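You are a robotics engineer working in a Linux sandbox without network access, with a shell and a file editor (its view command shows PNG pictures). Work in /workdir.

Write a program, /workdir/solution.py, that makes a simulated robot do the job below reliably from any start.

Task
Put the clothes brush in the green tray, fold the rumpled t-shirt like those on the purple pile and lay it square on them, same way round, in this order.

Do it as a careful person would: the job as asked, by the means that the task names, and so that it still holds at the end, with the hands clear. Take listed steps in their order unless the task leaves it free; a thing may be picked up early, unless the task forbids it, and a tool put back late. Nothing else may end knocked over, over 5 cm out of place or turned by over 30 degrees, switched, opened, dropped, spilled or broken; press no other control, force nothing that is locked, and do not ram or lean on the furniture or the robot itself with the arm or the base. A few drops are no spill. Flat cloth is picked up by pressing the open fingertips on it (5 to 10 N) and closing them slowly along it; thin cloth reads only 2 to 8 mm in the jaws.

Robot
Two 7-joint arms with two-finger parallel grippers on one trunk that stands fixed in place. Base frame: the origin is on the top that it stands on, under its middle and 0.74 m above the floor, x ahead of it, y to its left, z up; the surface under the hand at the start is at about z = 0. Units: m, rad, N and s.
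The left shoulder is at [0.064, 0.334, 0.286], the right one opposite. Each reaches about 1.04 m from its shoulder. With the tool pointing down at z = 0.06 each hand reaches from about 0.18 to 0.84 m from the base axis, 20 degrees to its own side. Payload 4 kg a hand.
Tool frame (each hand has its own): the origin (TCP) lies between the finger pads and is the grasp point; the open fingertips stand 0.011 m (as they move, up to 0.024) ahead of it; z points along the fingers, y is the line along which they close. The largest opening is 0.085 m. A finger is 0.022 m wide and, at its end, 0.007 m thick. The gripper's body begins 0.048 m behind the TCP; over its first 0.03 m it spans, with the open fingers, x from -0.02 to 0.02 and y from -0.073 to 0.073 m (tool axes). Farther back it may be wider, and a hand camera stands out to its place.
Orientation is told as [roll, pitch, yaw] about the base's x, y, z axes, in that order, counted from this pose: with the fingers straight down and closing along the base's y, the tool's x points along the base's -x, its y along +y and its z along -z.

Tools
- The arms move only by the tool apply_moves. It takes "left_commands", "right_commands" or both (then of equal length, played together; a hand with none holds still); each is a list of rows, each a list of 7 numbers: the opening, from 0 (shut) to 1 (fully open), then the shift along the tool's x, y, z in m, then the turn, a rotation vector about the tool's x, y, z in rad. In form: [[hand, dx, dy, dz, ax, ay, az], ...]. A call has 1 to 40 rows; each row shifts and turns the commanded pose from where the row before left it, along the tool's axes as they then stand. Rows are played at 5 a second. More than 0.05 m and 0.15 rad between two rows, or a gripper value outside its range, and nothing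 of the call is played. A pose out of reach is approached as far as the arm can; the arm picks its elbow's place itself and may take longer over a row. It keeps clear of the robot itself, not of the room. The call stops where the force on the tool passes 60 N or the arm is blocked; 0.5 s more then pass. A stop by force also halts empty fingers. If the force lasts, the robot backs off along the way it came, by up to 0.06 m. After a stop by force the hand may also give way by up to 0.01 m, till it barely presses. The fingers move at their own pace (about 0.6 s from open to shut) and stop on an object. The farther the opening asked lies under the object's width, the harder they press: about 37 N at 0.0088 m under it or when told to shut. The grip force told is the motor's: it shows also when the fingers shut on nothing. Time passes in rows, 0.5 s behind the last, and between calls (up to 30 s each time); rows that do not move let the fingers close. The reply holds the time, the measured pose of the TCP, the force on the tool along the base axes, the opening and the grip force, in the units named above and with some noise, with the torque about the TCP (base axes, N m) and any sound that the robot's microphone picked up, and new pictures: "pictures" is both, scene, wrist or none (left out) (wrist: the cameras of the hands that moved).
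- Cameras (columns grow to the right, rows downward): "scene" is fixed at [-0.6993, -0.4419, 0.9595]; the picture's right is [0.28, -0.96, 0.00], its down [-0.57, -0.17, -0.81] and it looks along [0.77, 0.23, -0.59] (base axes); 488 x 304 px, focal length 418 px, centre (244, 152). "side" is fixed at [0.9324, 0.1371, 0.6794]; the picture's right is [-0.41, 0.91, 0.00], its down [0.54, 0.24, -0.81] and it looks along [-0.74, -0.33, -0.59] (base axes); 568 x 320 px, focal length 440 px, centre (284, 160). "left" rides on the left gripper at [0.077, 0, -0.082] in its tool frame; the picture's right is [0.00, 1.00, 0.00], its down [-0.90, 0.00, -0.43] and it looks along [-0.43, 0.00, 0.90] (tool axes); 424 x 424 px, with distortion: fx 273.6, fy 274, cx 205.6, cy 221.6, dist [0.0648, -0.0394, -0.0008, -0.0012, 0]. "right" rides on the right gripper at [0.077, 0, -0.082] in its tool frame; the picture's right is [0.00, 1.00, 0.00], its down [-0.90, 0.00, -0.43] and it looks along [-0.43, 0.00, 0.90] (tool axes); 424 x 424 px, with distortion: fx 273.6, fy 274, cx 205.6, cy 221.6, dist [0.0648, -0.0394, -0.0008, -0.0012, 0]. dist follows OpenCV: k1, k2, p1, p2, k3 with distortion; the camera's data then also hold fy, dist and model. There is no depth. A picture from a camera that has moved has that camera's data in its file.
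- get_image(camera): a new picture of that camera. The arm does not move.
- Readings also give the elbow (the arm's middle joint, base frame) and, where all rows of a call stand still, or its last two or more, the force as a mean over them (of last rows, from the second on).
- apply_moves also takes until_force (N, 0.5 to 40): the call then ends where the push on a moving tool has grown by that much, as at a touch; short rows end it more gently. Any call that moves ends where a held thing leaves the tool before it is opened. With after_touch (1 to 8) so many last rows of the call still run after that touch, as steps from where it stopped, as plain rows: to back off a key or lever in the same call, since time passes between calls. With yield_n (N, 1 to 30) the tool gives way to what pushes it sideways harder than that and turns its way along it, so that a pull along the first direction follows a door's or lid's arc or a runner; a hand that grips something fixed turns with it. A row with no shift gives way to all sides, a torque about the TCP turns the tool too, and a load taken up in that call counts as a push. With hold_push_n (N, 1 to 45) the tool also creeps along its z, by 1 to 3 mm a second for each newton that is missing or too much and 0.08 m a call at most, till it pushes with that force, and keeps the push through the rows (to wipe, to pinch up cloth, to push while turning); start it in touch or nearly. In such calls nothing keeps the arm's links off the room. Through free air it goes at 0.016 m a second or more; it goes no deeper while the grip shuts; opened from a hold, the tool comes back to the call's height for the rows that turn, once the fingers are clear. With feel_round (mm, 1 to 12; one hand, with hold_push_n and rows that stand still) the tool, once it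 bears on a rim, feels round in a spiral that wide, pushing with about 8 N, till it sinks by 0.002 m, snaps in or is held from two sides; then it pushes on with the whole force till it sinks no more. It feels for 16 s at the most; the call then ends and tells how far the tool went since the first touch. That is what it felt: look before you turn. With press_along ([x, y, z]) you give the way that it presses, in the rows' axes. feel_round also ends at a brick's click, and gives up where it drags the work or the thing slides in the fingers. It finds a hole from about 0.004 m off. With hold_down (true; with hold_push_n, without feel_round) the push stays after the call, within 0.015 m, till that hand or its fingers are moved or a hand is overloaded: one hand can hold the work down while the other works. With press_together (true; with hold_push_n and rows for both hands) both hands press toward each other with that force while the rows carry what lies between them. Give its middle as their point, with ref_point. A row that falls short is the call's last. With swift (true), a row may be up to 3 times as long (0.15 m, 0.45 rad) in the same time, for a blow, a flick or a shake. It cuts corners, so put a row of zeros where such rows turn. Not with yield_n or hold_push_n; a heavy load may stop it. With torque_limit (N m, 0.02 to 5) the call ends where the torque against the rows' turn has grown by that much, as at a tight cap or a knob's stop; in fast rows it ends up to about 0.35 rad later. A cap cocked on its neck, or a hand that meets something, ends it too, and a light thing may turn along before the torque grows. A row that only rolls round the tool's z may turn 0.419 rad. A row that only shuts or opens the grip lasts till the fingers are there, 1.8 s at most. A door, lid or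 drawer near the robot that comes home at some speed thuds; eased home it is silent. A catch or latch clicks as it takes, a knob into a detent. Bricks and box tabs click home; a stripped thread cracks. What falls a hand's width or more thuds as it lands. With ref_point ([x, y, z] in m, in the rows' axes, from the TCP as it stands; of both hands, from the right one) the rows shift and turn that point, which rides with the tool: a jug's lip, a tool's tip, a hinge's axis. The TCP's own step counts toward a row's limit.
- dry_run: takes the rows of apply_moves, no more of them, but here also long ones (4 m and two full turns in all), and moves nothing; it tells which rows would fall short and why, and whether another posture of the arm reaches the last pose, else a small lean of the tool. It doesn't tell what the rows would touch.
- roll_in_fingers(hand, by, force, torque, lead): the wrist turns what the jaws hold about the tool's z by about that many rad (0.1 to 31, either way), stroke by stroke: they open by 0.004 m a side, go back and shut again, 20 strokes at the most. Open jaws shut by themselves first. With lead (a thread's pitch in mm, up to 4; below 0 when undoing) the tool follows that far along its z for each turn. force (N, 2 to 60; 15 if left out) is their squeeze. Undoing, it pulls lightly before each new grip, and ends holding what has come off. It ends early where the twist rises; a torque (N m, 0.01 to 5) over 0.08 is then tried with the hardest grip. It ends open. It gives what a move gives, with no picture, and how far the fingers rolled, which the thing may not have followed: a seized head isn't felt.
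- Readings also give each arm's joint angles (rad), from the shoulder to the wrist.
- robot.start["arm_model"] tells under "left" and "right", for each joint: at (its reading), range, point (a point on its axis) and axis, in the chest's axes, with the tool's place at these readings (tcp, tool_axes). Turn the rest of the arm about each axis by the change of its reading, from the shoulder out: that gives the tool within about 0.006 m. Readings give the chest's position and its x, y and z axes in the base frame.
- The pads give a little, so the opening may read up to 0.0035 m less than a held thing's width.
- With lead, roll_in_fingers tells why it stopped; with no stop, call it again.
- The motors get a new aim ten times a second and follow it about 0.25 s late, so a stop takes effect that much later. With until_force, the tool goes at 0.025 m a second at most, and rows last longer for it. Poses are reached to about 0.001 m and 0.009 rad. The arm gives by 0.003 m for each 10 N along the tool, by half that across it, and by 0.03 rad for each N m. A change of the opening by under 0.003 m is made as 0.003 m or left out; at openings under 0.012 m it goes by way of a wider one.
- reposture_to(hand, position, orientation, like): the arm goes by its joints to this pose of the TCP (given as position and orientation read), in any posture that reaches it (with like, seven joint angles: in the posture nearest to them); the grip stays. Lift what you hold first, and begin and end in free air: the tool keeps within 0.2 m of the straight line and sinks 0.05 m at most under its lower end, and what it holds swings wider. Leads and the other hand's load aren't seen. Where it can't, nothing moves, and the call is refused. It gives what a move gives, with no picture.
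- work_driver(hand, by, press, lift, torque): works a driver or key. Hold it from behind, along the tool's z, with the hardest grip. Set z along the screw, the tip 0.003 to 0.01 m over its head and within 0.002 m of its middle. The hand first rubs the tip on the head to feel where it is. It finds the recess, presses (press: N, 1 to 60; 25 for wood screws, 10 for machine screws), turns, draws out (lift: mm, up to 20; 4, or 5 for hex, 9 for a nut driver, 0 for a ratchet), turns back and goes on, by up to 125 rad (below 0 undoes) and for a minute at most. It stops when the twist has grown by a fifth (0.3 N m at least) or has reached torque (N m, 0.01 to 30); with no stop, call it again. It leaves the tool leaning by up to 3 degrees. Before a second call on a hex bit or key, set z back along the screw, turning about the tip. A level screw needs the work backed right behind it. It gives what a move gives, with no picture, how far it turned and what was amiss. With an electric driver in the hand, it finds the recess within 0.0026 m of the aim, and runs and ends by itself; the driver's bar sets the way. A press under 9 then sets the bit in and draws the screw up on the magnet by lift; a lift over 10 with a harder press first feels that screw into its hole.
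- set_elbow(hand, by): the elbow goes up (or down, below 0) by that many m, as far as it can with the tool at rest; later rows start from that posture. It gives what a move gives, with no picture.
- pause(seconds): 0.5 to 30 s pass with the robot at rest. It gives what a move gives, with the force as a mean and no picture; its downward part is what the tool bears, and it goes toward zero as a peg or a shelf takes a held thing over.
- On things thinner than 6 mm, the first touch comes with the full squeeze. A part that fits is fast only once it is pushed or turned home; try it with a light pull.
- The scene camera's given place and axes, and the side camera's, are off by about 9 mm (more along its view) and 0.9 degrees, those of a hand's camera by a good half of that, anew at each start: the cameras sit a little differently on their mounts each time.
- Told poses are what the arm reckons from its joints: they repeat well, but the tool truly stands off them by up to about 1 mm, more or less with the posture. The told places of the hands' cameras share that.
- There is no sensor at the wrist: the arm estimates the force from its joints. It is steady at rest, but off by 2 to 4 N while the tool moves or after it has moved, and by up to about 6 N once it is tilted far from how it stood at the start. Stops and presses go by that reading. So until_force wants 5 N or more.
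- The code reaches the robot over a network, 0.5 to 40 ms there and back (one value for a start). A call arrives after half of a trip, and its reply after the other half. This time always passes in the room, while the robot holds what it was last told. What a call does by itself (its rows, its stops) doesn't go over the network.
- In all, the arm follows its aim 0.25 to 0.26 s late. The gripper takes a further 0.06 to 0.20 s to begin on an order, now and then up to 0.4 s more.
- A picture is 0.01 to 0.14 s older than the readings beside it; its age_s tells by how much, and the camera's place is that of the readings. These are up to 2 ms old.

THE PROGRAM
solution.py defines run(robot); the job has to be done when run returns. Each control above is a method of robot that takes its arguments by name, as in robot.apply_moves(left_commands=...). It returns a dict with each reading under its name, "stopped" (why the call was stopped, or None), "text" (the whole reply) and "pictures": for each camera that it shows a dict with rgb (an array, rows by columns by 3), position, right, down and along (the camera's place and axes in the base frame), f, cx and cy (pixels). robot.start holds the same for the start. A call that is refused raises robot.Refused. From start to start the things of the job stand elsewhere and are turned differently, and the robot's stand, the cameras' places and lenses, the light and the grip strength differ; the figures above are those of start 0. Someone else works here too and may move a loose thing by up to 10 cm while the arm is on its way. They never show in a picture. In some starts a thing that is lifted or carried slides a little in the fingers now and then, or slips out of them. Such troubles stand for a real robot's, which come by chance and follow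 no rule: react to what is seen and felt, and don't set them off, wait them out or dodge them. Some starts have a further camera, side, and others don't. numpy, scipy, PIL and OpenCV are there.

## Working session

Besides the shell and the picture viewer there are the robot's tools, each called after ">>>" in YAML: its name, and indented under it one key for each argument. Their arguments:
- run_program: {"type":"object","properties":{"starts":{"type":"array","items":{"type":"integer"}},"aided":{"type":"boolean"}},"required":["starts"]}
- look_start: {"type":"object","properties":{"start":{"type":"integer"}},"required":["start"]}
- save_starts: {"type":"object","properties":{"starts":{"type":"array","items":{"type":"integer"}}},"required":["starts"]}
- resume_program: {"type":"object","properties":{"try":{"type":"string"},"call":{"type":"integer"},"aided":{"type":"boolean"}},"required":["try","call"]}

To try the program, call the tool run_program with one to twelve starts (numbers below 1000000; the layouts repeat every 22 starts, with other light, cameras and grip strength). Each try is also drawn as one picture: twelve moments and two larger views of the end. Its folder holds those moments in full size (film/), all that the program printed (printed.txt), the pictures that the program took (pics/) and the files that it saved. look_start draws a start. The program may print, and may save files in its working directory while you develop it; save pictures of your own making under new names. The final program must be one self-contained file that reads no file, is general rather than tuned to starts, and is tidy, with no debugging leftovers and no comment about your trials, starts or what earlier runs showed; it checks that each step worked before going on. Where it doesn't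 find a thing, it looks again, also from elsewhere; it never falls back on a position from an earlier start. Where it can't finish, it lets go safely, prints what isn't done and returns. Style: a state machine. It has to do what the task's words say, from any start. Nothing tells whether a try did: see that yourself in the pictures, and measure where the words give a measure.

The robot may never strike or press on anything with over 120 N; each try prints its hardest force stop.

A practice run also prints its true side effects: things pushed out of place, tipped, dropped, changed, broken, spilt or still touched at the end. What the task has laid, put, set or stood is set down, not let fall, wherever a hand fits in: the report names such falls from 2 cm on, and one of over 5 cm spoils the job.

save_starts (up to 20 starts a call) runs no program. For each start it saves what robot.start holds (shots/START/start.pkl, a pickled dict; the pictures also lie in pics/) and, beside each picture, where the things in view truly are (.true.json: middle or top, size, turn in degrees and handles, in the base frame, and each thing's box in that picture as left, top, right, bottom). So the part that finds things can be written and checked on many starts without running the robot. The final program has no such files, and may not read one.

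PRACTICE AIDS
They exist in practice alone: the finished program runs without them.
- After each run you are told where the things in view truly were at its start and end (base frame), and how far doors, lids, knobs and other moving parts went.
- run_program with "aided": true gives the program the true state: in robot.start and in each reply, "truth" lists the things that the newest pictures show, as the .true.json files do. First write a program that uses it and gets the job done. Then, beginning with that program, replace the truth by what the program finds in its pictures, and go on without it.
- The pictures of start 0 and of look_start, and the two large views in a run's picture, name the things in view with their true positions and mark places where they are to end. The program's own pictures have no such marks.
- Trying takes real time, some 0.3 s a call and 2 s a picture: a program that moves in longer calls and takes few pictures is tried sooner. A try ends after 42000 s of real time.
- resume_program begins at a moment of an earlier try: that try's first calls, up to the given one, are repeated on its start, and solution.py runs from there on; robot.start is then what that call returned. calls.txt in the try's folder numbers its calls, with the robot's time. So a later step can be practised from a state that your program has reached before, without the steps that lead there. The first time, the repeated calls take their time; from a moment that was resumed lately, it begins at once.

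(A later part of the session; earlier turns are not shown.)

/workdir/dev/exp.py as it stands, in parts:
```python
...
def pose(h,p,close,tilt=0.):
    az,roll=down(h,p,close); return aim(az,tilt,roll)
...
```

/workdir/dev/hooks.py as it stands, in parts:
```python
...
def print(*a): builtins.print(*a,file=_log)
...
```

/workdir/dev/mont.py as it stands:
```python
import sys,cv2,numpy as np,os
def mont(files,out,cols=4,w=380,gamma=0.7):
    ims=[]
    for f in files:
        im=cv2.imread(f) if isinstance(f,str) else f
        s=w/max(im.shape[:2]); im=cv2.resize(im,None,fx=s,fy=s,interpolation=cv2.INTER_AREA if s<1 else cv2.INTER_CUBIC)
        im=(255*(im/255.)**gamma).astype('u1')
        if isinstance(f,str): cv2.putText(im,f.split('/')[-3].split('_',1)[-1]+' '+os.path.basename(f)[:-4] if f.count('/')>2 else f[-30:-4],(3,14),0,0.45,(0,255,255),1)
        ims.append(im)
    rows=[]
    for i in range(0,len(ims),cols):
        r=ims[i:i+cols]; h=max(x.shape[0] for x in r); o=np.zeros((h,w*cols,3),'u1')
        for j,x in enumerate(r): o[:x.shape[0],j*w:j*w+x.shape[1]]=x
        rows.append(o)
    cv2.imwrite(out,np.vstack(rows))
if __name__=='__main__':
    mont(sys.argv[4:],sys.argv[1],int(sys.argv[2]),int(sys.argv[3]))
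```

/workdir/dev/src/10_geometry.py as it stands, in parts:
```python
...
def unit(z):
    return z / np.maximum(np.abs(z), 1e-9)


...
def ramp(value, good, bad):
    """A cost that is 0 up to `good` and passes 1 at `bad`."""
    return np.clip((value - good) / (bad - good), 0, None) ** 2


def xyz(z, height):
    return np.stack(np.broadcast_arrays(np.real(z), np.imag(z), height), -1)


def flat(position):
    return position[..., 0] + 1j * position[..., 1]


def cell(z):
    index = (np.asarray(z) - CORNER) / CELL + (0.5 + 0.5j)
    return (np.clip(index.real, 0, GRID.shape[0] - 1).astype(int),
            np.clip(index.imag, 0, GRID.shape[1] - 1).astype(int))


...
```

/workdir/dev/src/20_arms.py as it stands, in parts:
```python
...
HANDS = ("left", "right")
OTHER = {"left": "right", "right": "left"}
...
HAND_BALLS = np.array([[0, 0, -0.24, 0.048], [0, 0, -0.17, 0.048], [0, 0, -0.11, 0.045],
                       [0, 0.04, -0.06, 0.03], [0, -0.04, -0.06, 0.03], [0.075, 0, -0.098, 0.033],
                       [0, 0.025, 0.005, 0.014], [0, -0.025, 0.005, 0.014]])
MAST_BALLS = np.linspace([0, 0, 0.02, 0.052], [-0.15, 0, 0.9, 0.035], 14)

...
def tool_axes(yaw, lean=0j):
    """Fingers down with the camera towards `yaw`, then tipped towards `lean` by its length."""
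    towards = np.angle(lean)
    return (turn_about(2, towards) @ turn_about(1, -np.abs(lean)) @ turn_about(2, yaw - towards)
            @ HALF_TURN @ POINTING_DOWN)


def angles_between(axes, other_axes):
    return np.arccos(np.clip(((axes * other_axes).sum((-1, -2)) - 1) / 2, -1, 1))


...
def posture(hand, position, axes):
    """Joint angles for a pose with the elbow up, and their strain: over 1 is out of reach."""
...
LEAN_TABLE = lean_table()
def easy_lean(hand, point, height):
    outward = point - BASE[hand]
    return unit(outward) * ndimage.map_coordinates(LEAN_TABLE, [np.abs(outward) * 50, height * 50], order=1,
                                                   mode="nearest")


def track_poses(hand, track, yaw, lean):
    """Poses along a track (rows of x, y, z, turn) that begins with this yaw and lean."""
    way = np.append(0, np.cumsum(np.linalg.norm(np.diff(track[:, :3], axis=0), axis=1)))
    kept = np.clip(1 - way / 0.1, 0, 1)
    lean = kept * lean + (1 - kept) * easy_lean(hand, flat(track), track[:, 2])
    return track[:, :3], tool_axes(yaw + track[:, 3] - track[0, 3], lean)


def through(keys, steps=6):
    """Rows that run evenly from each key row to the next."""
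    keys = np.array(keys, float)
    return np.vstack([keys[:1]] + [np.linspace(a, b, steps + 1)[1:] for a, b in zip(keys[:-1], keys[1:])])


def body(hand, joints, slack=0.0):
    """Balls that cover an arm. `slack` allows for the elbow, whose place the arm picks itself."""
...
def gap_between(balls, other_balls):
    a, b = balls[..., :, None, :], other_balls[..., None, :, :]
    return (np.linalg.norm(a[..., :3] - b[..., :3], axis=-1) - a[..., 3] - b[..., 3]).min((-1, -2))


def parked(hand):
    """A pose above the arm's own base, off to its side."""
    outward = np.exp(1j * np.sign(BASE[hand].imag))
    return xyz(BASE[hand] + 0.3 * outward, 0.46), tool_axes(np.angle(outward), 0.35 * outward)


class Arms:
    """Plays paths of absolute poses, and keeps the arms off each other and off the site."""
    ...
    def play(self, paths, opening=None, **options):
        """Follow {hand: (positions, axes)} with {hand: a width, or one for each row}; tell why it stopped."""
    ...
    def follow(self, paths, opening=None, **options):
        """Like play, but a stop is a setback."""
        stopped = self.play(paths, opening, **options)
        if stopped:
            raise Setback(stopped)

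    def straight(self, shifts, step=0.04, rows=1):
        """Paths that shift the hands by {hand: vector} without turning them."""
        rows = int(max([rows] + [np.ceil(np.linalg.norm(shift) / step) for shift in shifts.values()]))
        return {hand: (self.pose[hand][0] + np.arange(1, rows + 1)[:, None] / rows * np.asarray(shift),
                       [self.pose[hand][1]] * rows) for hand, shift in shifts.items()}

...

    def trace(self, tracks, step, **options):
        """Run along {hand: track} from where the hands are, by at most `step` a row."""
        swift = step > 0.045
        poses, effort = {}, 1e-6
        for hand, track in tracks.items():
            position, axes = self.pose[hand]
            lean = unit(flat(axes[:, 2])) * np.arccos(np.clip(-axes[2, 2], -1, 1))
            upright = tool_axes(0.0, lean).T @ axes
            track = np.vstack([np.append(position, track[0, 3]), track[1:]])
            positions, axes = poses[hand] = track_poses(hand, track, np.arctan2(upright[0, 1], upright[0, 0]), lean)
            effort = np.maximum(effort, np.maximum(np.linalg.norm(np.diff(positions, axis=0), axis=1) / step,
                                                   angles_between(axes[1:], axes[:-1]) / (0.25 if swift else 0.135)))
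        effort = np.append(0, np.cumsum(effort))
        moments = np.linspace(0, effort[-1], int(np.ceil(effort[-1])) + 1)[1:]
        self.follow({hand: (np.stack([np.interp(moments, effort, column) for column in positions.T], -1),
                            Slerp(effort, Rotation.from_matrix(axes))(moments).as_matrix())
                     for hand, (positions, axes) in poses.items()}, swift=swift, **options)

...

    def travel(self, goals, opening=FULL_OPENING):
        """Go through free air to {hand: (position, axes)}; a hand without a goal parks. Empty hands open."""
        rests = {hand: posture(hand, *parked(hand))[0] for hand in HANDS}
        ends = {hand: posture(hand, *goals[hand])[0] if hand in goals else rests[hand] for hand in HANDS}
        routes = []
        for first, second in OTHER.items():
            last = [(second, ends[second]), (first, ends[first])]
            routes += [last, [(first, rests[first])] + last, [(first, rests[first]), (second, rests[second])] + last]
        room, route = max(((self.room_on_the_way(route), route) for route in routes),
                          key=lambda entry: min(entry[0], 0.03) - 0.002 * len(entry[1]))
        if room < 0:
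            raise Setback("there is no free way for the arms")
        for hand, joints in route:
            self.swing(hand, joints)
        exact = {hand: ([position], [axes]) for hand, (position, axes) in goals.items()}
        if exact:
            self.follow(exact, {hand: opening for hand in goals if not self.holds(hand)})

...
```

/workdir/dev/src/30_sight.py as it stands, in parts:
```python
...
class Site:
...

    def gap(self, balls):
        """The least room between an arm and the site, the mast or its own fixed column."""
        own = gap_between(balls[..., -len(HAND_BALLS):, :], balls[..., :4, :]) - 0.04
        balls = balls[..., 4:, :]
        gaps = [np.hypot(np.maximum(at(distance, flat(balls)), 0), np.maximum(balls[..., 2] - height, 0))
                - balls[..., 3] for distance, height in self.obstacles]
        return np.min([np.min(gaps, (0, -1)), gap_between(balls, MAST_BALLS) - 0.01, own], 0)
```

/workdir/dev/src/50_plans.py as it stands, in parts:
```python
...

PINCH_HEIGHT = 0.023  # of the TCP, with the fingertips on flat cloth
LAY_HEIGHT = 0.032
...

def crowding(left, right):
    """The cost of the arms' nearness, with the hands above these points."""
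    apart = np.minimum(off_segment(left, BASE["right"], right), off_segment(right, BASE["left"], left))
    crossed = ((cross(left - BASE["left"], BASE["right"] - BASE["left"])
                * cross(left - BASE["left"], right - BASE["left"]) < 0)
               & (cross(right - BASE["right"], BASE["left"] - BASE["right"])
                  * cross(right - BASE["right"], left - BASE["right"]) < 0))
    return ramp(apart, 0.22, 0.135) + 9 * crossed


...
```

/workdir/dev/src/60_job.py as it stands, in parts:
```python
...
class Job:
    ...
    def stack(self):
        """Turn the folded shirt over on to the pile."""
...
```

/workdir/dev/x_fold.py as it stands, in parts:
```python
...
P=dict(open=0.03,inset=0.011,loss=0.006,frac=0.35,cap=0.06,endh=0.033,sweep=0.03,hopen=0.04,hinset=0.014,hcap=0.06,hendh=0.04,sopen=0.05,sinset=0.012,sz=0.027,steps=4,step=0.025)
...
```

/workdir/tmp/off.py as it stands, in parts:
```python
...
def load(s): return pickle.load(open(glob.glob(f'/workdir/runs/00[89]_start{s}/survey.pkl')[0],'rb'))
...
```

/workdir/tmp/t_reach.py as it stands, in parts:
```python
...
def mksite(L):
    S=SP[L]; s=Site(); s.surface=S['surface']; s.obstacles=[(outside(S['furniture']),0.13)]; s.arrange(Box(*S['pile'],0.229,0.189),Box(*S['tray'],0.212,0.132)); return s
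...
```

```bash
cd /workdir; cat tmp/off.py; cat tmp/t_reach.py | head -40; cat dev/mock.py; python3 - <<'E'
import pickle,glob
s=pickle.load(open(sorted(glob.glob('shots/*/start.pkl'))[0],'rb'))
for h in ('left','right'):
    m=s['arm_model'][h]
    print(h,[j['range'] for j in (m['joints'] if isinstance(m,dict) else m)])
E
```

```text
import glob,pickle,json,sys,time
sys.path.insert(0,'/workdir/dev')
from mont import mont
for f in sorted(glob.glob('/workdir/dev/src/[1-5]*.py')): exec(compile(open(f).read(),f,'exec'))
np.set_printoptions(precision=3,suppress=True,linewidth=200)
def load(s): return pickle.load(open(glob.glob(f'/workdir/runs/00[89]_start{s}/survey.pkl')[0],'rb'))
def truth(s):
    T={}
    for c in('scene','side','left','right'):
        for t in json.load(open(f'/workdir/shots/{s}/pics/000_{c}.true.json'))['things']:
            n=t['name']
            if n.startswith('folded') and t['centre'][2]<0.05: continue
            T.setdefault(n,{}).update(t)
    return T
def toolpose(p):
    y=p['right']; x=-0.902*p['down']-0.431*p['along']; R=np.stack([x,y,np.cross(x,y)],1); return p['position']-R@CAMERA_IN_TOOL,R
def views(s):
    V=load(s); P=[r['pictures'][h] for h,r in V]; white={h:table_colour([p for p,(g,_) in zip(P[:12],V) if g==h]) for h in HANDS}; out=[]
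    for i,(h,r) in enumerate(V):
        o=P[i^1] if i<12 else P[0 if h=='right' else 1]
        balls=np.vstack([body(h,posture(h,*toolpose(P[i]))[0])[:9],body(OTHER[h],posture(OTHER[h],*toolpose(o))[0],0.1),MAST_BALLS])
        out.append(View(P[i],balls,0.085,white[h]))
    return out
def px(z): i=(np.asarray(z)-CORNER)/CELL; return np.int32(np.round(np.stack([i.imag,i.real],-1)))
def poly(im,z,col,closed_=True): cv2.polylines(im,[px(z)],closed_,col,1)
def edge(im,m,col): cv2.drawContours(im,cv2.findContours(m.astype('u1'),cv2.RETR_LIST,cv2.CHAIN_APPROX_NONE)[0],-1,col,1)
def up(im): return np.ascontiguousarray(im[::-1,::-1])
PAL=np.array([(0,0,0),(200,200,200),(90,140,170),(140,30,140),(40,160,40),(0,140,255),(120,60,30)],'u1')
exec(open('/workdir/tmp/off.py').read())
SP=pickle.load(open('/workdir/tmp/sites_plain.pkl','rb'))
def mksite(L):
    S=SP[L]; s=Site(); s.surface=S['surface']; s.obstacles=[(outside(S['furniture']),0.13)]; s.arrange(Box(*S['pile'],0.229,0.189),Box(*S['tray'],0.212,0.132)); return s
if __name__=='__main__':
  g=np.arange(-8,9)*0.17; LE=(g[:,None]+1j*g).ravel(); LE=LE[np.abs(LE)<1.35]
  def opts(site,h,p,z,cl):
    yaw=(np.angle(cl)+np.pi/2+np.array([0,np.pi]))[:,None]+0*LE.real; le=LE+0*yaw; yaw,le=yaw.ravel(),le.ravel()
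    q,st=posture(h,xyz(p,z),tool_axes(yaw,le)); b=body(h,q,0.02); gp=site.gap(b[:,:-2]) if 0 else site.gap(b); c=st+ramp(gp,0.015,0.0)+0.5*np.abs(le)**2; k=np.argsort(c)[:120]; return c[k],b[k],le[k]
  for L in range(22):
    site=mksite(L); P=site.pile; out=[]
    for name,a,z in(('Clow',0.095,0.105),('Fhigh',-0.10,0.30),('Flow',-0.10,0.105),('Chigh',0.10,0.30)):
        best=[]
        for sg in(1,-1):
            o=[opts(site,h,P.centre+P.along*(a+0.07j*sg*k),z,P.along) for h,k in zip(HANDS,(1,-1))]
            gp=gap_between(o[0][1][:,None],o[1][1][None]); c=o[0][0][:,None]+o[1][0]+ramp(gp,0.04,0.01); i,j=np.unravel_index(c.argmin(),c.shape); best.append((c.min(),sg,gp[i,j],abs(o[0][2][i]),abs(o[1][2][j])))
        out.append('%s %.1f/%.1f g%.0f l%.1f,%.1f'%(name,best[0][0],best[1][0],1e3*min(best)[2],*min(best)[3:]))
    print(L,np.round(P.centre,2),'%.0f'%np.degrees(np.angle(P.along)),' | '.join(out))
# geometric stand-in for robot and cloth: checks logic, row limits, reach and clearances
import sys,os,pickle,json,copy,glob,builtins,traceback
s=int(sys.argv[1]); d=f'/workdir/tmp/m_start{s}'; os.makedirs(d,exist_ok=True); os.chdir(d)
for f in glob.glob('*'): os.remove(f)
sys.path.insert(0,'/workdir'); import importlib.util
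spec=importlib.util.spec_from_file_location('sol','/workdir/solution.py'); sol=importlib.util.module_from_spec(spec); sys.modules['sol']=sol; spec.loader.exec_module(sol); globals().update({k:v for k,v in vars(sol).items() if not k.startswith('__')})
rng=np.random.default_rng(s); L=s%22; SLIP=float(os.environ.get('SLIP',0))
S=pickle.load(open('/workdir/tmp/sites_plain.pkl','rb'))[L]
class Mock:
    class Refused(Exception): pass
    def __init__(m):
        m.start=pickle.load(open(f'/workdir/shots/{L}/start.pkl','rb')); m.st={k:v for k,v in m.start.items() if k!='pictures'}; m.st['text']=''
        m.p={h:np.array(m.st[h+'_position']) for h in HANDS}; m.R={h:Rotation.from_euler('xyz',m.st[h+'_orientation']).as_matrix()@POINTING_DOWN for h in HANDS}
        m.pile=Box(*S['pile'],0.229,0.189); m.tray=Box(*S['tray'],0.21,0.13); m.brush=Box(*S['brush'],0.15,0.042); m.bz=0.096; m.bh=None
        m.own=GRID[OFF_SHIRT<0]; m.pos=S['heap']+0.12*unit(m.own-MIDDLE)*np.abs(np.sin(m.own.real*17+m.own.imag*11))*(0.8+0.2*np.cos(3*np.angle(m.own-MIDDLE))); m.face=-np.ones(len(m.own)); m.layer=np.zeros(len(m.own)); m.z=0.004; m.folds=0
        m.held={}; m.path={}; m.sq={h:complex(*rng.normal(0,0.007,2)) for h in HANDS}; print('true squint',{h:np.round(v*1e3,1) for h,v in m.sq.items()})
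        tex=cv2.GaussianBlur(rng.normal(size=GRID.shape),(0,0),2)*20; bg=np.where(S['surface'][...,None],[160,150,130],np.where(S['furniture'][...,None],[110,60,25],[140,105,65]))+tex[...,None]; m.bg=bg.clip(0,255).astype('u1')
        m.print=at(EMBLEM.mask(),m.own)&((m.own.imag<0.268)|(rng.random(len(m.own))<0.35)); m.bad=0
    def apply_moves(m,swift=False,until_force=None,**kw):
        hs=[h for h in HANDS if h+'_commands' in kw]; n=len(kw[hs[0]+'_commands']); assert 0<n<=40 and all(len(kw[h+'_commands'])==n for h in hs); m.st['stopped']=None
        for i in range(n):
            Q={}
            for h in hs:
                r=kw[h+'_commands'][i]; k=3 if swift else 1
                assert 0<=r[0]<=1 and np.linalg.norm(r[1:4])<=0.05*k and np.linalg.norm(r[4:])<=0.15*k,(h,i,r,swift)
                m.p[h]=m.p[h]+m.R[h]@r[1:4]; m.R[h]=m.R[h]@Rotation.from_rotvec(r[4:]).as_matrix()
                q,c=posture(h,m.p[h],m.R[h]); old=np.array(m.st[h+'_joint angles'])*JOINT_SIGNS[h]; q[6]+=2*np.pi*np.round((old[6]-q[6])/2/np.pi)
                if c>1.6 and m.st['t']>3 or abs(q[6])>3.05 or m.p[h][2]<0.02: print('BAD pose',h,np.round(m.p[h],3),np.round(q,2),c); m.bad+=1
                m.st[h+'_joint angles']=q*JOINT_SIGNS[h]; m.grip(h,r[0]*0.085)
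            g=gap_between(*[body(h,np.array(m.st[h+'_joint angles'])*JOINT_SIGNS[h]) for h in HANDS])
            if g<0.01: print('BAD gap',g); m.bad+=1
            if m.held and rng.random()<SLIP and all(m.p[h][2]>0.06 for h in m.held):
                h=list(m.held)[0]; del m.held[h]; m.st[h+'_grip_width']=0.; m.st['stopped']='slip'; m.folds=0; m.pos=flat(m.p[h])+0.1*unit(m.own-MIDDLE)*np.abs(np.sin(m.own.real*17+m.own.imag*11)); break
        for h in hs: m.st[h+'_position']=m.p[h].tolist(); m.st[h+'_orientation']=Rotation.from_matrix(m.R[h]@POINTING_DOWN.T).as_euler('xyz').tolist()
        if m.held and all(m.open[h] for h in m.held): m.drop()
        m.st['t']+=0.5+0.2*n; return dict(m.st)
    def reposture_to(m,hand,position,orientation,like):
        q=np.array(like)*JOINT_SIGNS[hand]; path=np.linspace(np.array(m.st[hand+'_joint angles'])*JOINT_SIGNS[hand],q,12)
        g=gap_between(body(hand,path),body(OTHER[hand],np.array(m.st[OTHER[hand]+'_joint angles'])*JOINT_SIGNS[OTHER[hand]])).min()
        if g<0.005 or abs(q[6])>3.05: print('BAD reposture',g,q); m.bad+=1
        m.p[hand]=np.array(position); m.R[hand]=Rotation.from_euler('xyz',orientation).as_matrix()@POINTING_DOWN
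        m.st.update({hand+'_position':position,hand+'_orientation':orientation,hand+'_joint angles':like,'stopped':None}); m.st['t']+=3; return dict(m.st)
    open={}
    def grip(m,h,w):
        p=m.p[h]; was=m.st[h+'_grip_width']; m.open[h]=w>0.02; yaw=np.angle(flat(m.R[h][:,1]))
        if m.bh==h:
            m.brush=replace(m.brush,centre=flat(p),along=1j*np.exp(1j*yaw)); m.bz=p[2]+0.009
            if w>0.045: m.bh=None; m.bz=0.038
            else: w=0.0416
        elif w<0.04<was and abs(flat(p)-m.brush.centre)<0.02 and abs(p[2]-m.bz)<0.02: m.bh=h; w=0.0416
        if w<0.003:
            k=np.abs(m.pos-flat(p))<0.012
            if h not in m.held and p[2]<0.06+m.z and k.any() and was>0.003: m.held[h]=np.flatnonzero(k)[np.argmin(np.abs(m.pos[k]-flat(p)))]; m.path[h]=[]
            if h in m.held: w=0.004; m.path[h].append((flat(p),p[2],yaw))
        m.st[h+'_grip_width']=w
    def drop(m):
        P={h:np.array(m.path[h]) for h in m.held}; H_=dict(m.held); m.held={}; h=list(P)[0]; a=P[h]; top=a[:,1].real.max(); end=a[-1,0]
        if top<0.045: return
        far=a[np.abs(a[:,0]-end)>0.05]; back=unit(far[-1,0]-end) if len(far) else 1
        if top<0.14:
            mid=np.mean([(p[0,0]+p[-1,0])/2 for p in P.values()]); u=unit(a[0,0]-end); k=dot(u,m.pos-mid)>0
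            m.pos[k]=mirror(m.pos[k],mid,1j*u); m.face[k]*=-1; m.layer[k]=2*m.layer.max()+1-m.layer[k]; m.folds+=1
        elif m.folds>=3:
            turn=np.exp(1j*(a[-1,2]-a[0,2]).real); rel=(m.pos-a[0,0])*turn
            if dot(back,rel.mean())<0: rel=mirror(rel,0,1j*back); m.face*=-1; m.layer*=-1
            m.pos=end+rel; m.z=a[-1,1].real-0.025
        elif len(P)==1:
            r=m.own-m.own[H_[h]]; m.pos=end+back*(np.abs(r)+1j*0.07*np.sin(4*np.angle(r))*np.minimum(np.abs(r)/0.2,1)*np.minimum((np.abs(r).max()-np.abs(r))/0.1+0.2,1)); m.face=np.sign(np.cos(4*np.angle(r))); m.layer=np.angle(r); m.folds=0
        else:
            l,r=m.own[H_['left']],m.own[H_['right']]; A,B=P['left'][-1,0],P['right'][-1,0]; w=(m.own-(l+r)/2)/unit(l-r); E=unit(A-B); sd=np.sign(cross(E,back))
            v=w.imag*np.sign(w.imag.mean()); v=np.where(v.min()>-0.06,v,np.abs(v))
            m.pos=(A+B)/2+E*w.real*np.clip(abs(A-B)/abs(l-r),0,1)+1j*E*sd*v; m.face=sd*np.where(v==w.imag,1,-1); m.layer=np.sign(w.imag); m.folds=0
    def get_image(m,camera):
        R=m.R[camera]; p=dict(m.start['pictures'][camera]); c,sn=np.cos(CAMERA_PITCH),np.sin(CAMERA_PITCH); p.update(position=m.p[camera]+R@CAMERA_IN_TOOL,right=R[:,1],down=R@[-c,0,-sn],along=R@[-sn,0,c])
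        e=m.sq[camera]; al=p['along']+e.real*p['right']-e.imag*p['down']; al/=np.linalg.norm(al); ri=np.cross(p['down'],al); ri/=np.linalg.norm(ri); v=View.__new__(View); v.picture=p; v.position=p['position']; v.axes=np.array([ri,np.cross(al,ri),al])
        K=np.array([[p['f'],0,p['cx']],[0,p['fy'],p['cy']],[0,0,1.]]); n=cv2.undistortPoints(np.stack(np.meshgrid(np.arange(424.),np.arange(424.)),-1).reshape(-1,1,2),K,np.array(p['dist']))[:,0]
        d=np.c_[n,np.ones(len(n))]@v.axes; z=(flat(v.position-d*v.position[2]/np.minimum(d[:,2:],-0.01))-CORNER)/CELL
        im=cv2.remap(m.bg,np.float32(z.imag).reshape(424,424),np.float32(z.real).reshape(424,424),cv2.INTER_LINEAR,borderValue=(140,105,65))
        def px(z,h): return np.int32(np.round(np.stack(v.pixels(xyz(z,h)),-1)*8))
        def vis(z,h): return (xyz(np.mean(z),h)-v.position)@v.axes[2]>0.08
        def prism(z,lo,hi,col):
            for h in np.linspace(lo,hi,6):
                if vis(z,h): cv2.fillPoly(im,[px(spaced(z,60),h)],col,cv2.LINE_AA,3)
        def cloth():
            r=274*0.0032/max(v.position[2]-m.z,0.1)*8; o=np.argsort(m.layer,kind='stable')
            for q,w in zip(px(m.pos[o],m.z).tolist(),(m.print&(m.face>0))[o]): cv2.circle(im,q,int(r),(160,145,135) if w else (75,22,60),-1,8,3)
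        prism(m.tray.corners(),0,0.025,(35,90,35))
        if m.z<0.05: cloth()
        prism(m.pile.centre+m.pile.along*PILE_OUTLINE,0,0.06,(75,22,60)); prism(Box(m.pile.centre-0.06*m.pile.along,m.pile.along,0.02,0.12).corners(),0.06,0.06,(160,145,135))
        if m.z>=0.05: cloth()
        prism(m.brush.corners(),m.bz-0.01,m.bz,(190,125,52))
        p['rgb']=(im+rng.normal(0,2,im.shape)).clip(0,255).astype('u1'); return {'pictures':{camera:p},'stopped':None}
m=Mock()
try: sol.run(m)
except Exception: builtins.print(traceback.format_exc()[-900:])
log=open('log.txt').read().split('\n'); ab={'draw_out':'D','open_strip':'O','spread':'S','fold_side':'F','fold_half':'H','stack':'T'}
own=(m.pos-m.pile.centre)/m.pile.along; neck=own[np.abs(m.own-0.4j)<0.01].mean()
builtins.print(s,'t%.0f'%m.st['t'],'bad',m.bad,' '.join(ab.get(l.split()[2],'?')+l.split()[3] for l in log if l.startswith('picture') and len(l.split())>3),'|',[l[:60] for l in log if ': ' in l and not l.startswith((' ','true'))][:4],log[-2][:20],'neck %.3f %.3f'%(neck.real,neck.imag))Traceback (most recent call last):
  File "<stdin>", line 5, in <module>
KeyError: 'joints'
```

```bash
cd /workdir; python3 - <<'E'
import pickle,glob
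s=pickle.load(open(sorted(glob.glob('shots/*/start.pkl'))[0],'rb'))
print(s['arm_model']['left'])
E
ls runs | awk -F_ '{print $1}' | uniq -c; cat dev/rr.py dev/ff.py; grep -n "" runs/014*/log.txt | tail -30 | cut -c1-200
```

```text
{'at': [0.81036, 0.58695, 0.13387, 0.86202, -0.0754, 1.69489, 2.43526], 'range': [[-3.05433, 3.05433], [-2.19911, 2.19911], [-3.05433, 3.05433], [0.03491, 2.53073], [-3.05433, 3.05433], [-2.04204, 2.04204], [-3.05433, 3.05433]], 'point': [[0.06, 0.33, -0.1283], [0.0639, 0.3337, 0.0], [0.1488, 0.2537, 0.1752], [0.225, 0.1644, 0.3499], [0.378, 0.0251, 0.3756], [0.4577, -0.0434, 0.3889], [0.4577, -0.0438, 0.2214]], 'axis': [[0.0, 0.0, -1.0], [0.7245, 0.6892, 0.0], [0.3817, -0.4012, 0.8327], [0.6414, 0.7636, 0.0739], [0.7537, -0.6452, 0.1254], [0.6504, 0.7596, -0.0009], [0.0007, -0.0017, -1.0]], 'slides': [False, False, False, False, False, False, False], 'tcp': [0.4578, -0.0441, 0.0794], 'tool_axes': [[-1.0, 0.0018, -0.0007], [0.0018, 1.0, -0.0017], [0.0007, -0.0017, -1.0]]}
      1 002
      1 004
      1 005
      4 006
     12 007
     11 008
     11 009
     12 010
      3 011
      1 012
      1 013
      1 014
import sys,glob,cv2; sys.path.insert(0,'/workdir/dev')
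from mont import mont
w=int(sys.argv[1]); rows=[sorted(glob.glob(f'/workdir/runs/{r}*/r_*.png')) for r in sys.argv[3:]]; sl=eval('slice(%s)'%sys.argv[2]); rows=[r[sl] for r in rows]; n=max(map(len,rows))
import numpy as np
mont([cv2.imread(r[k]) if k<len(r) else np.zeros((400,400,3),'u1') for r in rows for k in range(n)],'/workdir/tmp/a.png',n,w,1)
import sys,glob,cv2; sys.path.insert(0,'/workdir/dev')
from mont import mont
import numpy as np
rows=[]
for r in sys.argv[3:]:
    R=sorted(glob.glob(f'/workdir/runs/{r}*/r_*.png')); rows.append(R[-2:-1]+sorted(glob.glob(f'/workdir/runs/{r}*/f_{sys.argv[2]}_*.png'))+R[-1:])
n=max(map(len,rows))
mont([cv2.imread(r[k]) if k<len(r) else np.zeros((400,400,3),'u1') for r in rows for k in range(n)],'/workdir/tmp/a.png',int(sys.argv[1]),1400//int(sys.argv[1]),1)
13:   t326.1 +5.3 r55 n24 r [0.497 0.375 0.040] F[-1 -0 1] w2.7 dq[0.0 -0.0 0.0]  
14:   t327.2 +1.1 r12 n1 r [0.497 0.374 0.040] F[-2 2 0] w23.8 dq[0.0 -0.0 0.0]  
15:   t328.2 +1.0 r9 n2 r [0.509 0.402 0.044] F[-2 -0 1] w23.8 dq[0.0 -0.0 0.0]  
16:   t329.5 +1.3 r12 n3 swift r [0.509 0.402 0.200] F[-4 1 1] w23.8 dq[-0.0 0.0 -0.0]  
17:   t333.1 r3 repost r [0.679 -0.325 0.410] dq 0.01 
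18:   t336.5 r2 repost r [0.222 -0.582 0.460] dq 0.03 
19:   t340.9 r3 repost l [0.358 0.186 0.559] dq 0.10 
20:   t341.6 +0.7 r1 n1 l [0.358 0.186 0.559] F[3 2 1] w84.6 dq[0.1 -0.1 -0.0]  
21:shirt area 0.0367 box 0.248 x 0.185 print 0.0000 views 1 (0.456,0.283)
22:packet 0.248 x 0.185
23:  plan right (0.416,0.186) -> (0.753,0.298) yaw 2.76 lean 0.00 cost 0.21
24:   t345.3 r2 repost r [0.557 -0.340 0.360] dq 0.00 
25:   t348.5 r2 repost r [0.416 0.186 0.136] dq 0.03 
26:   t352.9 r3 repost l [0.222 0.583 0.460] dq 0.02 
27:   t354.0 +1.1 r1 n1 r [0.415 0.186 0.136] F[1 -0 0] w39.8 dq[-0.0 0.0 -0.0]  
28:   t355.8 +1.8 r12 n6 r [0.416 0.187 0.028] F[-1 -1 7] w39.8 dq[-0.0 0.0 -0.0]  
29:   t358.4 +2.6 r34 n5 r [0.415 0.186 0.029] F[1 1 5] w2.7 dq[-0.0 0.1 -0.1]  
30:   t360.8 +2.4 r31 n9 r [0.467 0.318 0.170] F[-1 0 -0] w2.7 dq[-0.0 0.0 -0.0]  
31:   t363.1 +2.3 r25 n8 r [0.481 0.355 0.362] F[-1 0 -0] w2.7 dq[-0.0 0.1 -0.1]  
32:   t367.1 +4.0 r42 n17 r [0.602 0.490 0.361] F[-3 -0 0] w2.7 dq[0.0 -0.2 0.4]  
33:   t368.7 +1.6 r18 n5 r [0.602 0.490 0.361] F[-3 0 -0] w2.7 dq[0.0 -0.2 0.4]  
34:   t370.6 +1.9 r25 n6 r [0.652 0.426 0.249] F[-2 1 0] w2.7 dq[0.1 -0.2 0.4]  
35:   t372.4 +1.8 r27 n6 r [0.717 0.343 0.150] F[-1 1 0] w2.7 dq[0.1 -0.2 0.4]  
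36:   t373.6 +1.2 r14 n3 r [0.751 0.301 0.102] F[-3 1 0] w2.7 dq[0.0 -0.2 0.3]  
37:   t374.9 +1.3 r12 n1 r [0.751 0.301 0.102] F[-3 1 -0] w42.1 dq[0.0 -0.2 0.3]  
38:   t375.8 +0.9 r6 n2 swift r [0.750 0.300 0.203] F[-2 2 -1] w42.1 dq[0.1 -0.2 0.3]  
39:   t379.0 r2 repost r [0.726 -0.420 0.416] dq 0.03 
40:   t382.2 r2 repost r [0.222 -0.582 0.460] dq 0.02 
41:   t385.6 r2 repost l [0.545 0.379 0.399] dq 0.01 
42:   t386.3 +0.7 r0 n1 l [0.545 0.379 0.399] F[4 0 0] w84.6 dq[0.0 0.0 -0.0]  
```

```bash
cd /workdir; cp -r dev/src dev/src_old1; python3 - <<'E'
import re
p='dev/src/20_arms.py'; s=open(p).read()
a=s.index('def track_poses'); b=s.index('def through')
s=s[:a]+s[b:]
s=s.replace('''    a, b = balls[..., :, None, :], other_balls[..., None, :, :]
    return (np.linalg.norm(a[..., :3] - b[..., :3], axis=-1) - a[..., 3] - b[..., 3]).min((-1, -2))
''','''    a, b = np.float32(balls[..., :, None, :]), np.float32(other_balls[..., None, :, :])
    squares = sum((a[..., k] - b[..., k]) ** 2 for k in range(3))
    return (np.sqrt(squares) - a[..., 3] - b[..., 3]).min((-1, -2))
''')
a=s.index('    def trace('); b=s.index('    def travel(')
s=s[:a]+'''    def trace(self, paths, step, **options):
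        """Run from where the hands are through {hand: (positions, axes)}, by at most `step` a row."""
        swift = step > 0.045
        paths = {hand: [np.concatenate([[now], later]) for now, later in zip(self.pose[hand], path)]
                 for hand, path in paths.items()}
        effort = np.max([np.hypot(np.linalg.norm(np.diff(positions, axis=0), axis=1) / step,
                                  angles_between(axes[1:], axes[:-1]) / (0.25 if swift else 0.135))
                         for positions, axes in paths.values()], 0)
        effort = np.append(0, np.cumsum(effort + 1e-6))
        moments = np.linspace(0, effort[-1], int(np.ceil(effort[-1])) + 1)[1:]
        self.follow({hand: (np.stack([np.interp(moments, effort, column) for column in positions.T], -1),
                            Slerp(effort, Rotation.from_matrix(axes))(moments).as_matrix())
                     for hand, (positions, axes) in paths.items()}, swift=swift, **options)

    def rise(self, hands, height=0.16):
        """Take the hands straight up to this height."""
        shifts = {hand: [0, 0, height - self.pose[hand][0][2]] for hand in hands
                  if self.pose[hand][0][2] < height - 0.01}
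        if shifts:
            self.play(self.straight(shifts))

'''+s[b:]
s=s.replace('''def through(keys, steps=6):
    """Rows that run evenly from each key row to the next."""
    keys = np.array(keys, float)
    return np.vstack([keys[:1]] + [np.linspace(a, b, steps + 1)[1:] for a, b in zip(keys[:-1], keys[1:])])
''','''def through(keys, steps):
    """Rows that run evenly from each key row to the next, in so many steps for each."""
    keys = np.array(keys, float)
    return np.vstack([keys[:1]] + [np.linspace(a, b, n + 1)[1:] for a, b, n in zip(keys[:-1], keys[1:], steps)])
''')
s=s.replace('''    return unit(outward) * ndimage.map_coordinates(LEAN_TABLE, [np.abs(outward) * 50, height * 50], order=1,
                                                   mode="nearest")''','''    return unit(outward) * ndimage.map_coordinates(LEAN_TABLE, [np.abs(outward) * 50, height * 50], order=1,
                                                   mode="nearest")''')
open(p,'w').write(s)

p='dev/src/30_sight.py'; s=open(p).read()
a=s.index('    def gap(self'); 
s=s[:a]+'''    def gap(self, balls):
        """The least room between an arm and the site, the mast or its own fixed column."""
        own = gap_between(balls[..., -len(HAND_BALLS):, :], balls[..., :4, :]) - 0.04
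        balls = balls[..., 4:, :]
        cells, heights = cell(flat(balls)), balls[..., 2]
        gaps = np.min([np.hypot(np.maximum(distance[cells], 0), np.maximum(heights - height, 0))
                       for distance, height in self.obstacles], 0) - balls[..., 3]
        gaps[..., -FINGER_BALLS:] += 0.02
        table = (heights - balls[..., 3])[..., :-FINGER_BALLS]
        return np.min([gaps.min(-1), table.min(-1), gap_between(balls, MAST_BALLS) - 0.01, own], 0)


'''
open(p,'w').write(s)
p='dev/src/20_arms.py'; s=open(p).read()
s=s.replace("MAST_BALLS = np","FINGER_BALLS = 2  # the last ones\nMAST_BALLS = np")
open(p,'w').write(s)
E
cat > dev/src/45_paths.py <<'E'
# ----------------------------------------------------------------------------- paths for pinching and carrying

TIP, FINGER_WIDTH = 0.021, 0.022  # the nearly shut fingertips stand TIP ahead of the TCP
ON_CLOTH, HOVER = 0.002, 0.11  # heights of the fingertips
UNFIT = 50.0
TWISTS = np.arange(20) * np.pi / 10
SWAYS = np.concatenate([[0]] + [size * np.exp(2j * np.pi * (np.arange(count) + size) / count)
                                for size, count in ((0.2, 6), (0.42, 8), (0.66, 8))])
TILTS = np.linspace(-0.66, 0.66, len(SWAYS))


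@dataclass
class Plan:
    """Each hand's positions and axes: above its pinch, at it, and so on to the release and clear of it."""
    cost: float = UNFIT
    paths: dict = None

    def part(self, rows):
        return {hand: (positions[rows], axes[rows]) for hand, (positions, axes) in self.paths.items()}


def cheapest(plans):
    return min([Plan(), *plans], key=lambda plan: plan.cost)


class Ways:
    """The poses that a hand may have at each row of a track, and the best path through them.

    A row has the fingertips' x, y and z, and the angle along which the jaws should close.
    """

    def __init__(self, site, hand, track, fussy):
        twist, choice = (values.ravel() for values in np.meshgrid(TWISTS, np.arange(len(SWAYS))))
        yaw = track[:, 3:] + np.pi / 2 + twist
        lean = easy_lean(hand, flat(track), track[:, 2] + TIP)[:, None] + SWAYS[choice]
        lean[1] = TILTS[choice] * np.exp(1j * yaw[1])  # both fingertips have to meet the table
        self.axes = tool_axes(yaw, lean)
        self.positions = track[:, None, :3] - TIP * self.axes[..., 2]
        self.positions[1, :, 2] += FINGER_WIDTH / 2 * np.sin(np.abs(lean[1]))
        joints, strain = posture(hand, self.positions, self.axes)
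        self.balls = np.float32(body(hand, joints, Arms.ELBOW_SLACK))
        gap = site.gap(self.balls)
        weight = np.full((len(track), 1), 1.5 / len(track))
        weight[[1, -2]] = [[1], [0.5]]
        self.cost = (weight * (fussy * np.sin(twist) ** 2 + 0.7 * strain + 0.5 * np.abs(lean) ** 2)
                     + 0.3 * ramp(gap, 0.02, 0.003) + UNFIT * ((strain > 1.3) | (gap < 0)))
        self.cost[1] += 2 * np.abs(lean[1]) ** 2
        joints = np.float32(joints)
        squares = (joints ** 2).sum(-1)
        moves = squares[:-1, :, None] + squares[1:, None] - 2 * joints[:-1] @ joints[1:].transpose(0, 2, 1)
        self.moves = 0.25 * moves + UNFIT * np.float32(moves > 3)
        self.choose(0 * self.cost)

    def choose(self, extra):
        """Find the cheapest path, with these further costs of the poses."""
        total, came = self.cost[0] + extra[0], []
        for moves, cost in zip(self.moves, (self.cost + extra)[1:]):
            totals = np.float32(total[:, None]) + moves
            came.append(totals.argmin(0))
            total = totals.min(0) + cost
        picks = [total.argmin()]
        for origins in came[::-1]:
            picks.insert(0, origins[picks[0]])
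        self.picks = np.arange(len(picks)), np.array(picks)
        self.total = total.min() - extra[self.picks].sum()


def make_plan(site, tracks, fussy, cost=0.0):
    """Paths along {hand: track}, from pinch to release, that keep the arms clear of everything."""
    ways = {}
    for hand, track in tracks.items():
        clear = track[[0, -1]] + [0, 0, HOVER, 0]
        if len(tracks) == 2:
            apart = flat(clear - tracks[OTHER[hand]][[0, -1]])
            clear[:, :3] += xyz(unit(apart) * np.maximum(0.11 - np.abs(apart) / 2, 0), 0)
        ways[hand] = Ways(site, hand, np.vstack([clear[0], track, clear[1]]), fussy)
        if ways[hand].total >= UNFIT:
            return Plan()

    def arm(hand):
        if hand in ways:
            return ways[hand].balls[ways[hand].picks]
        return body(hand, posture(hand, *parked(hand))[0], Arms.ELBOW_SLACK)[None]

    def nearness(gap):
        return 0.3 * ramp(gap, 0.05, 0.015)

    for care in (0.1, 0.4, 1.0):
        for hand, way in ways.items():
            if gap_between(arm("left"), arm("right")).min() < 0.045:
                way.choose(care * nearness(gap_between(way.balls, arm(OTHER[hand])[:, None])))
    gap = gap_between(arm("left"), arm("right"))
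    cost += sum(way.total for way in ways.values()) + nearness(gap).sum() + UNFIT * (gap.min() < 0.008)
    return Plan(cost, {hand: (way.positions[way.picks], way.axes[way.picks]) for hand, way in ways.items()})


E
cat > tmp/t_pair.py <<'E'
exec(open('/workdir/tmp/t_reach.py').read().split("if __name__")[0])
def pair_tracks(keys,steps):
    # keys: centre, height, direction of right->left, half width
    x,y,z,a,w=through([(c.real,c.imag,*r) for c,*r in keys],steps).T
    return {h:np.column_stack([xyz(x+1j*y+sg*w*np.exp(1j*a),z),a+np.pi/2]) for h,sg in zip(HANDS,(1,-1))}
for L in range(22):
    site=mksite(L); P=site.pile; out=[]; t=time.time()
    for sg in(1,-1):
        a=np.angle(P.along*1j*sg/1j)+np.pi/2
        tr=pair_tracks([(0.42+0j,0.002,np.pi/2,0.075),(0.42+0j,0.33,np.pi/2,0.075),(P.centre-0.12*P.along,0.33,a,0.075),(P.centre+0.095*P.along,0.085,a,0.075)],[3,6,4])
        p=make_plan(site,tr,2.0)
        if p.cost<UNFIT:
            g=gap_between(*[body(h,posture(h,*p.paths[h])[0]) for h in HANDS]).min(); out.append('%.1f g%.0f lean %s'%(p.cost,1e3*g,[round(float(np.arccos(-p.paths[h][1][-2,2,2])),1) for h in HANDS]))
        else: out.append('--')
    print(L,np.round(P.centre,2),'%.0f'%np.degrees(np.angle(P.along)),out,'%.1fs'%(time.time()-t))
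E
python3 tmp/t_pair.py
```

```text
Traceback (most recent call last):
  File "/workdir/tmp/t_pair.py", line 11, in <module>
    p=make_plan(site,tr,2.0)
  File "/workdir/dev/src/50_plans.py", line 48, in make_plan
    options = {hand: wrist_options(site, hand, grips[hand], tracks[hand], 5) for hand in grips}
                                                            ~~~~~~^^^^^^
TypeError: 'float' object is not subscriptable
```

```bash
cd /workdir; python3 - <<'E'
p='dev/src/50_plans.py'; s=open(p).read()
a=s.index('PINCH_HEIGHT = '); b=s.index('def crowding')
s=s[:a]+'''LAY_HEIGHT = 0.012  # of the fingertips, where they let go
DRAG = 0.07  # cloth that is laid down is pulled this much farther, to smooth it
HALF_WIDTH = 0.086  # the side folds run this far from the shirt's middle line


'''+s[b:]
open(p,'w').write(s)
E
sed -i 's/PINCH_HEIGHT/ON_CLOTH/g' dev/src/50_plans.py; python3 tmp/t_pair.py
```

```text
0 (0.28-0.52j) -16 ['1.3 g28 lean [0.6, 0.0]', '--'] 0.5s
1 (0.24-0.01j) 27 ['1.5 g91 lean [0.4, 0.2]', '1.9 g35 lean [0.4, 0.2]'] 0.3s
2 (0.22-0.04j) -121 ['1.7 g35 lean [0.4, 0.3]', '1.2 g28 lean [0.2, 0.3]'] 0.5s
3 (0.22+0.09j) 157 ['2.4 g28 lean [0.2, 0.4]', '1.3 g28 lean [0.6, 0.2]'] 0.6s
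4 (0.67+0.39j) 115 ['--', '1.5 g35 lean [0.0, 0.8]'] 0.4s
5 (0.55+0.42j) 132 ['--', '1.3 g35 lean [0.2, 0.6]'] 0.5s
6 (0.26-0.05j) -130 ['2.1 g39 lean [0.4, 0.0]', '1.5 g42 lean [0.2, 0.2]'] 0.5s
7 (0.22-0.04j) -152 ['2.3 g39 lean [0.7, 0.2]', '1.7 g61 lean [0.7, 0.4]'] 0.4s
8 (0.54+0.42j) 105 ['2.9 g26 lean [0.7, 1.1]', '1.4 g35 lean [0.0, 0.7]'] 0.5s
9 (0.58+0.37j) 142 ['--', '1.2 g35 lean [0.2, 0.4]'] 0.4s
10 (0.18-0.54j) 14 ['--', '--'] 0.3s
11 (0.25-0.11j) -151 ['2.6 g20 lean [0.4, 0.2]', '2.3 g20 lean [0.4, 0.4]'] 0.4s
12 (0.27-0.04j) -162 ['4.2 g45 lean [0.7, 0.2]', '3.2 g38 lean [0.0, 0.4]'] 0.5s
13 (0.22-0.06j) -128 ['1.8 g35 lean [0.7, 0.3]', '1.2 g35 lean [0.2, 0.3]'] 0.5s
14 (0.52+0.39j) 116 ['2.6 g46 lean [0.7, 0.8]', '1.3 g35 lean [0.0, 0.5]'] 0.4s
15 (0.69+0.39j) 128 ['--', '1.4 g35 lean [0.0, 0.7]'] 0.3s
16 (0.23-0.54j) 11 ['1.8 g28 lean [0.4, 0.0]', '--'] 0.4s
17 (0.56+0.41j) 168 ['--', '1.1 g28 lean [0.2, 0.3]'] 0.4s
18 (0.27-0.41j) -33 ['1.1 g86 lean [0.5, 0.2]', '--'] 0.4s
19 (0.22+0.03j) -23 ['1.5 g42 lean [0.4, 0.0]', '2.2 g39 lean [0.4, 0.2]'] 0.5s
20 (0.22-0.49j) 4 ['2.0 g25 lean [0.3, 0.2]', '--'] 0.4s
21 (0.51+0.49j) 141 ['--', '1.3 g35 lean [0.2, 0.7]'] 0.3s
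```

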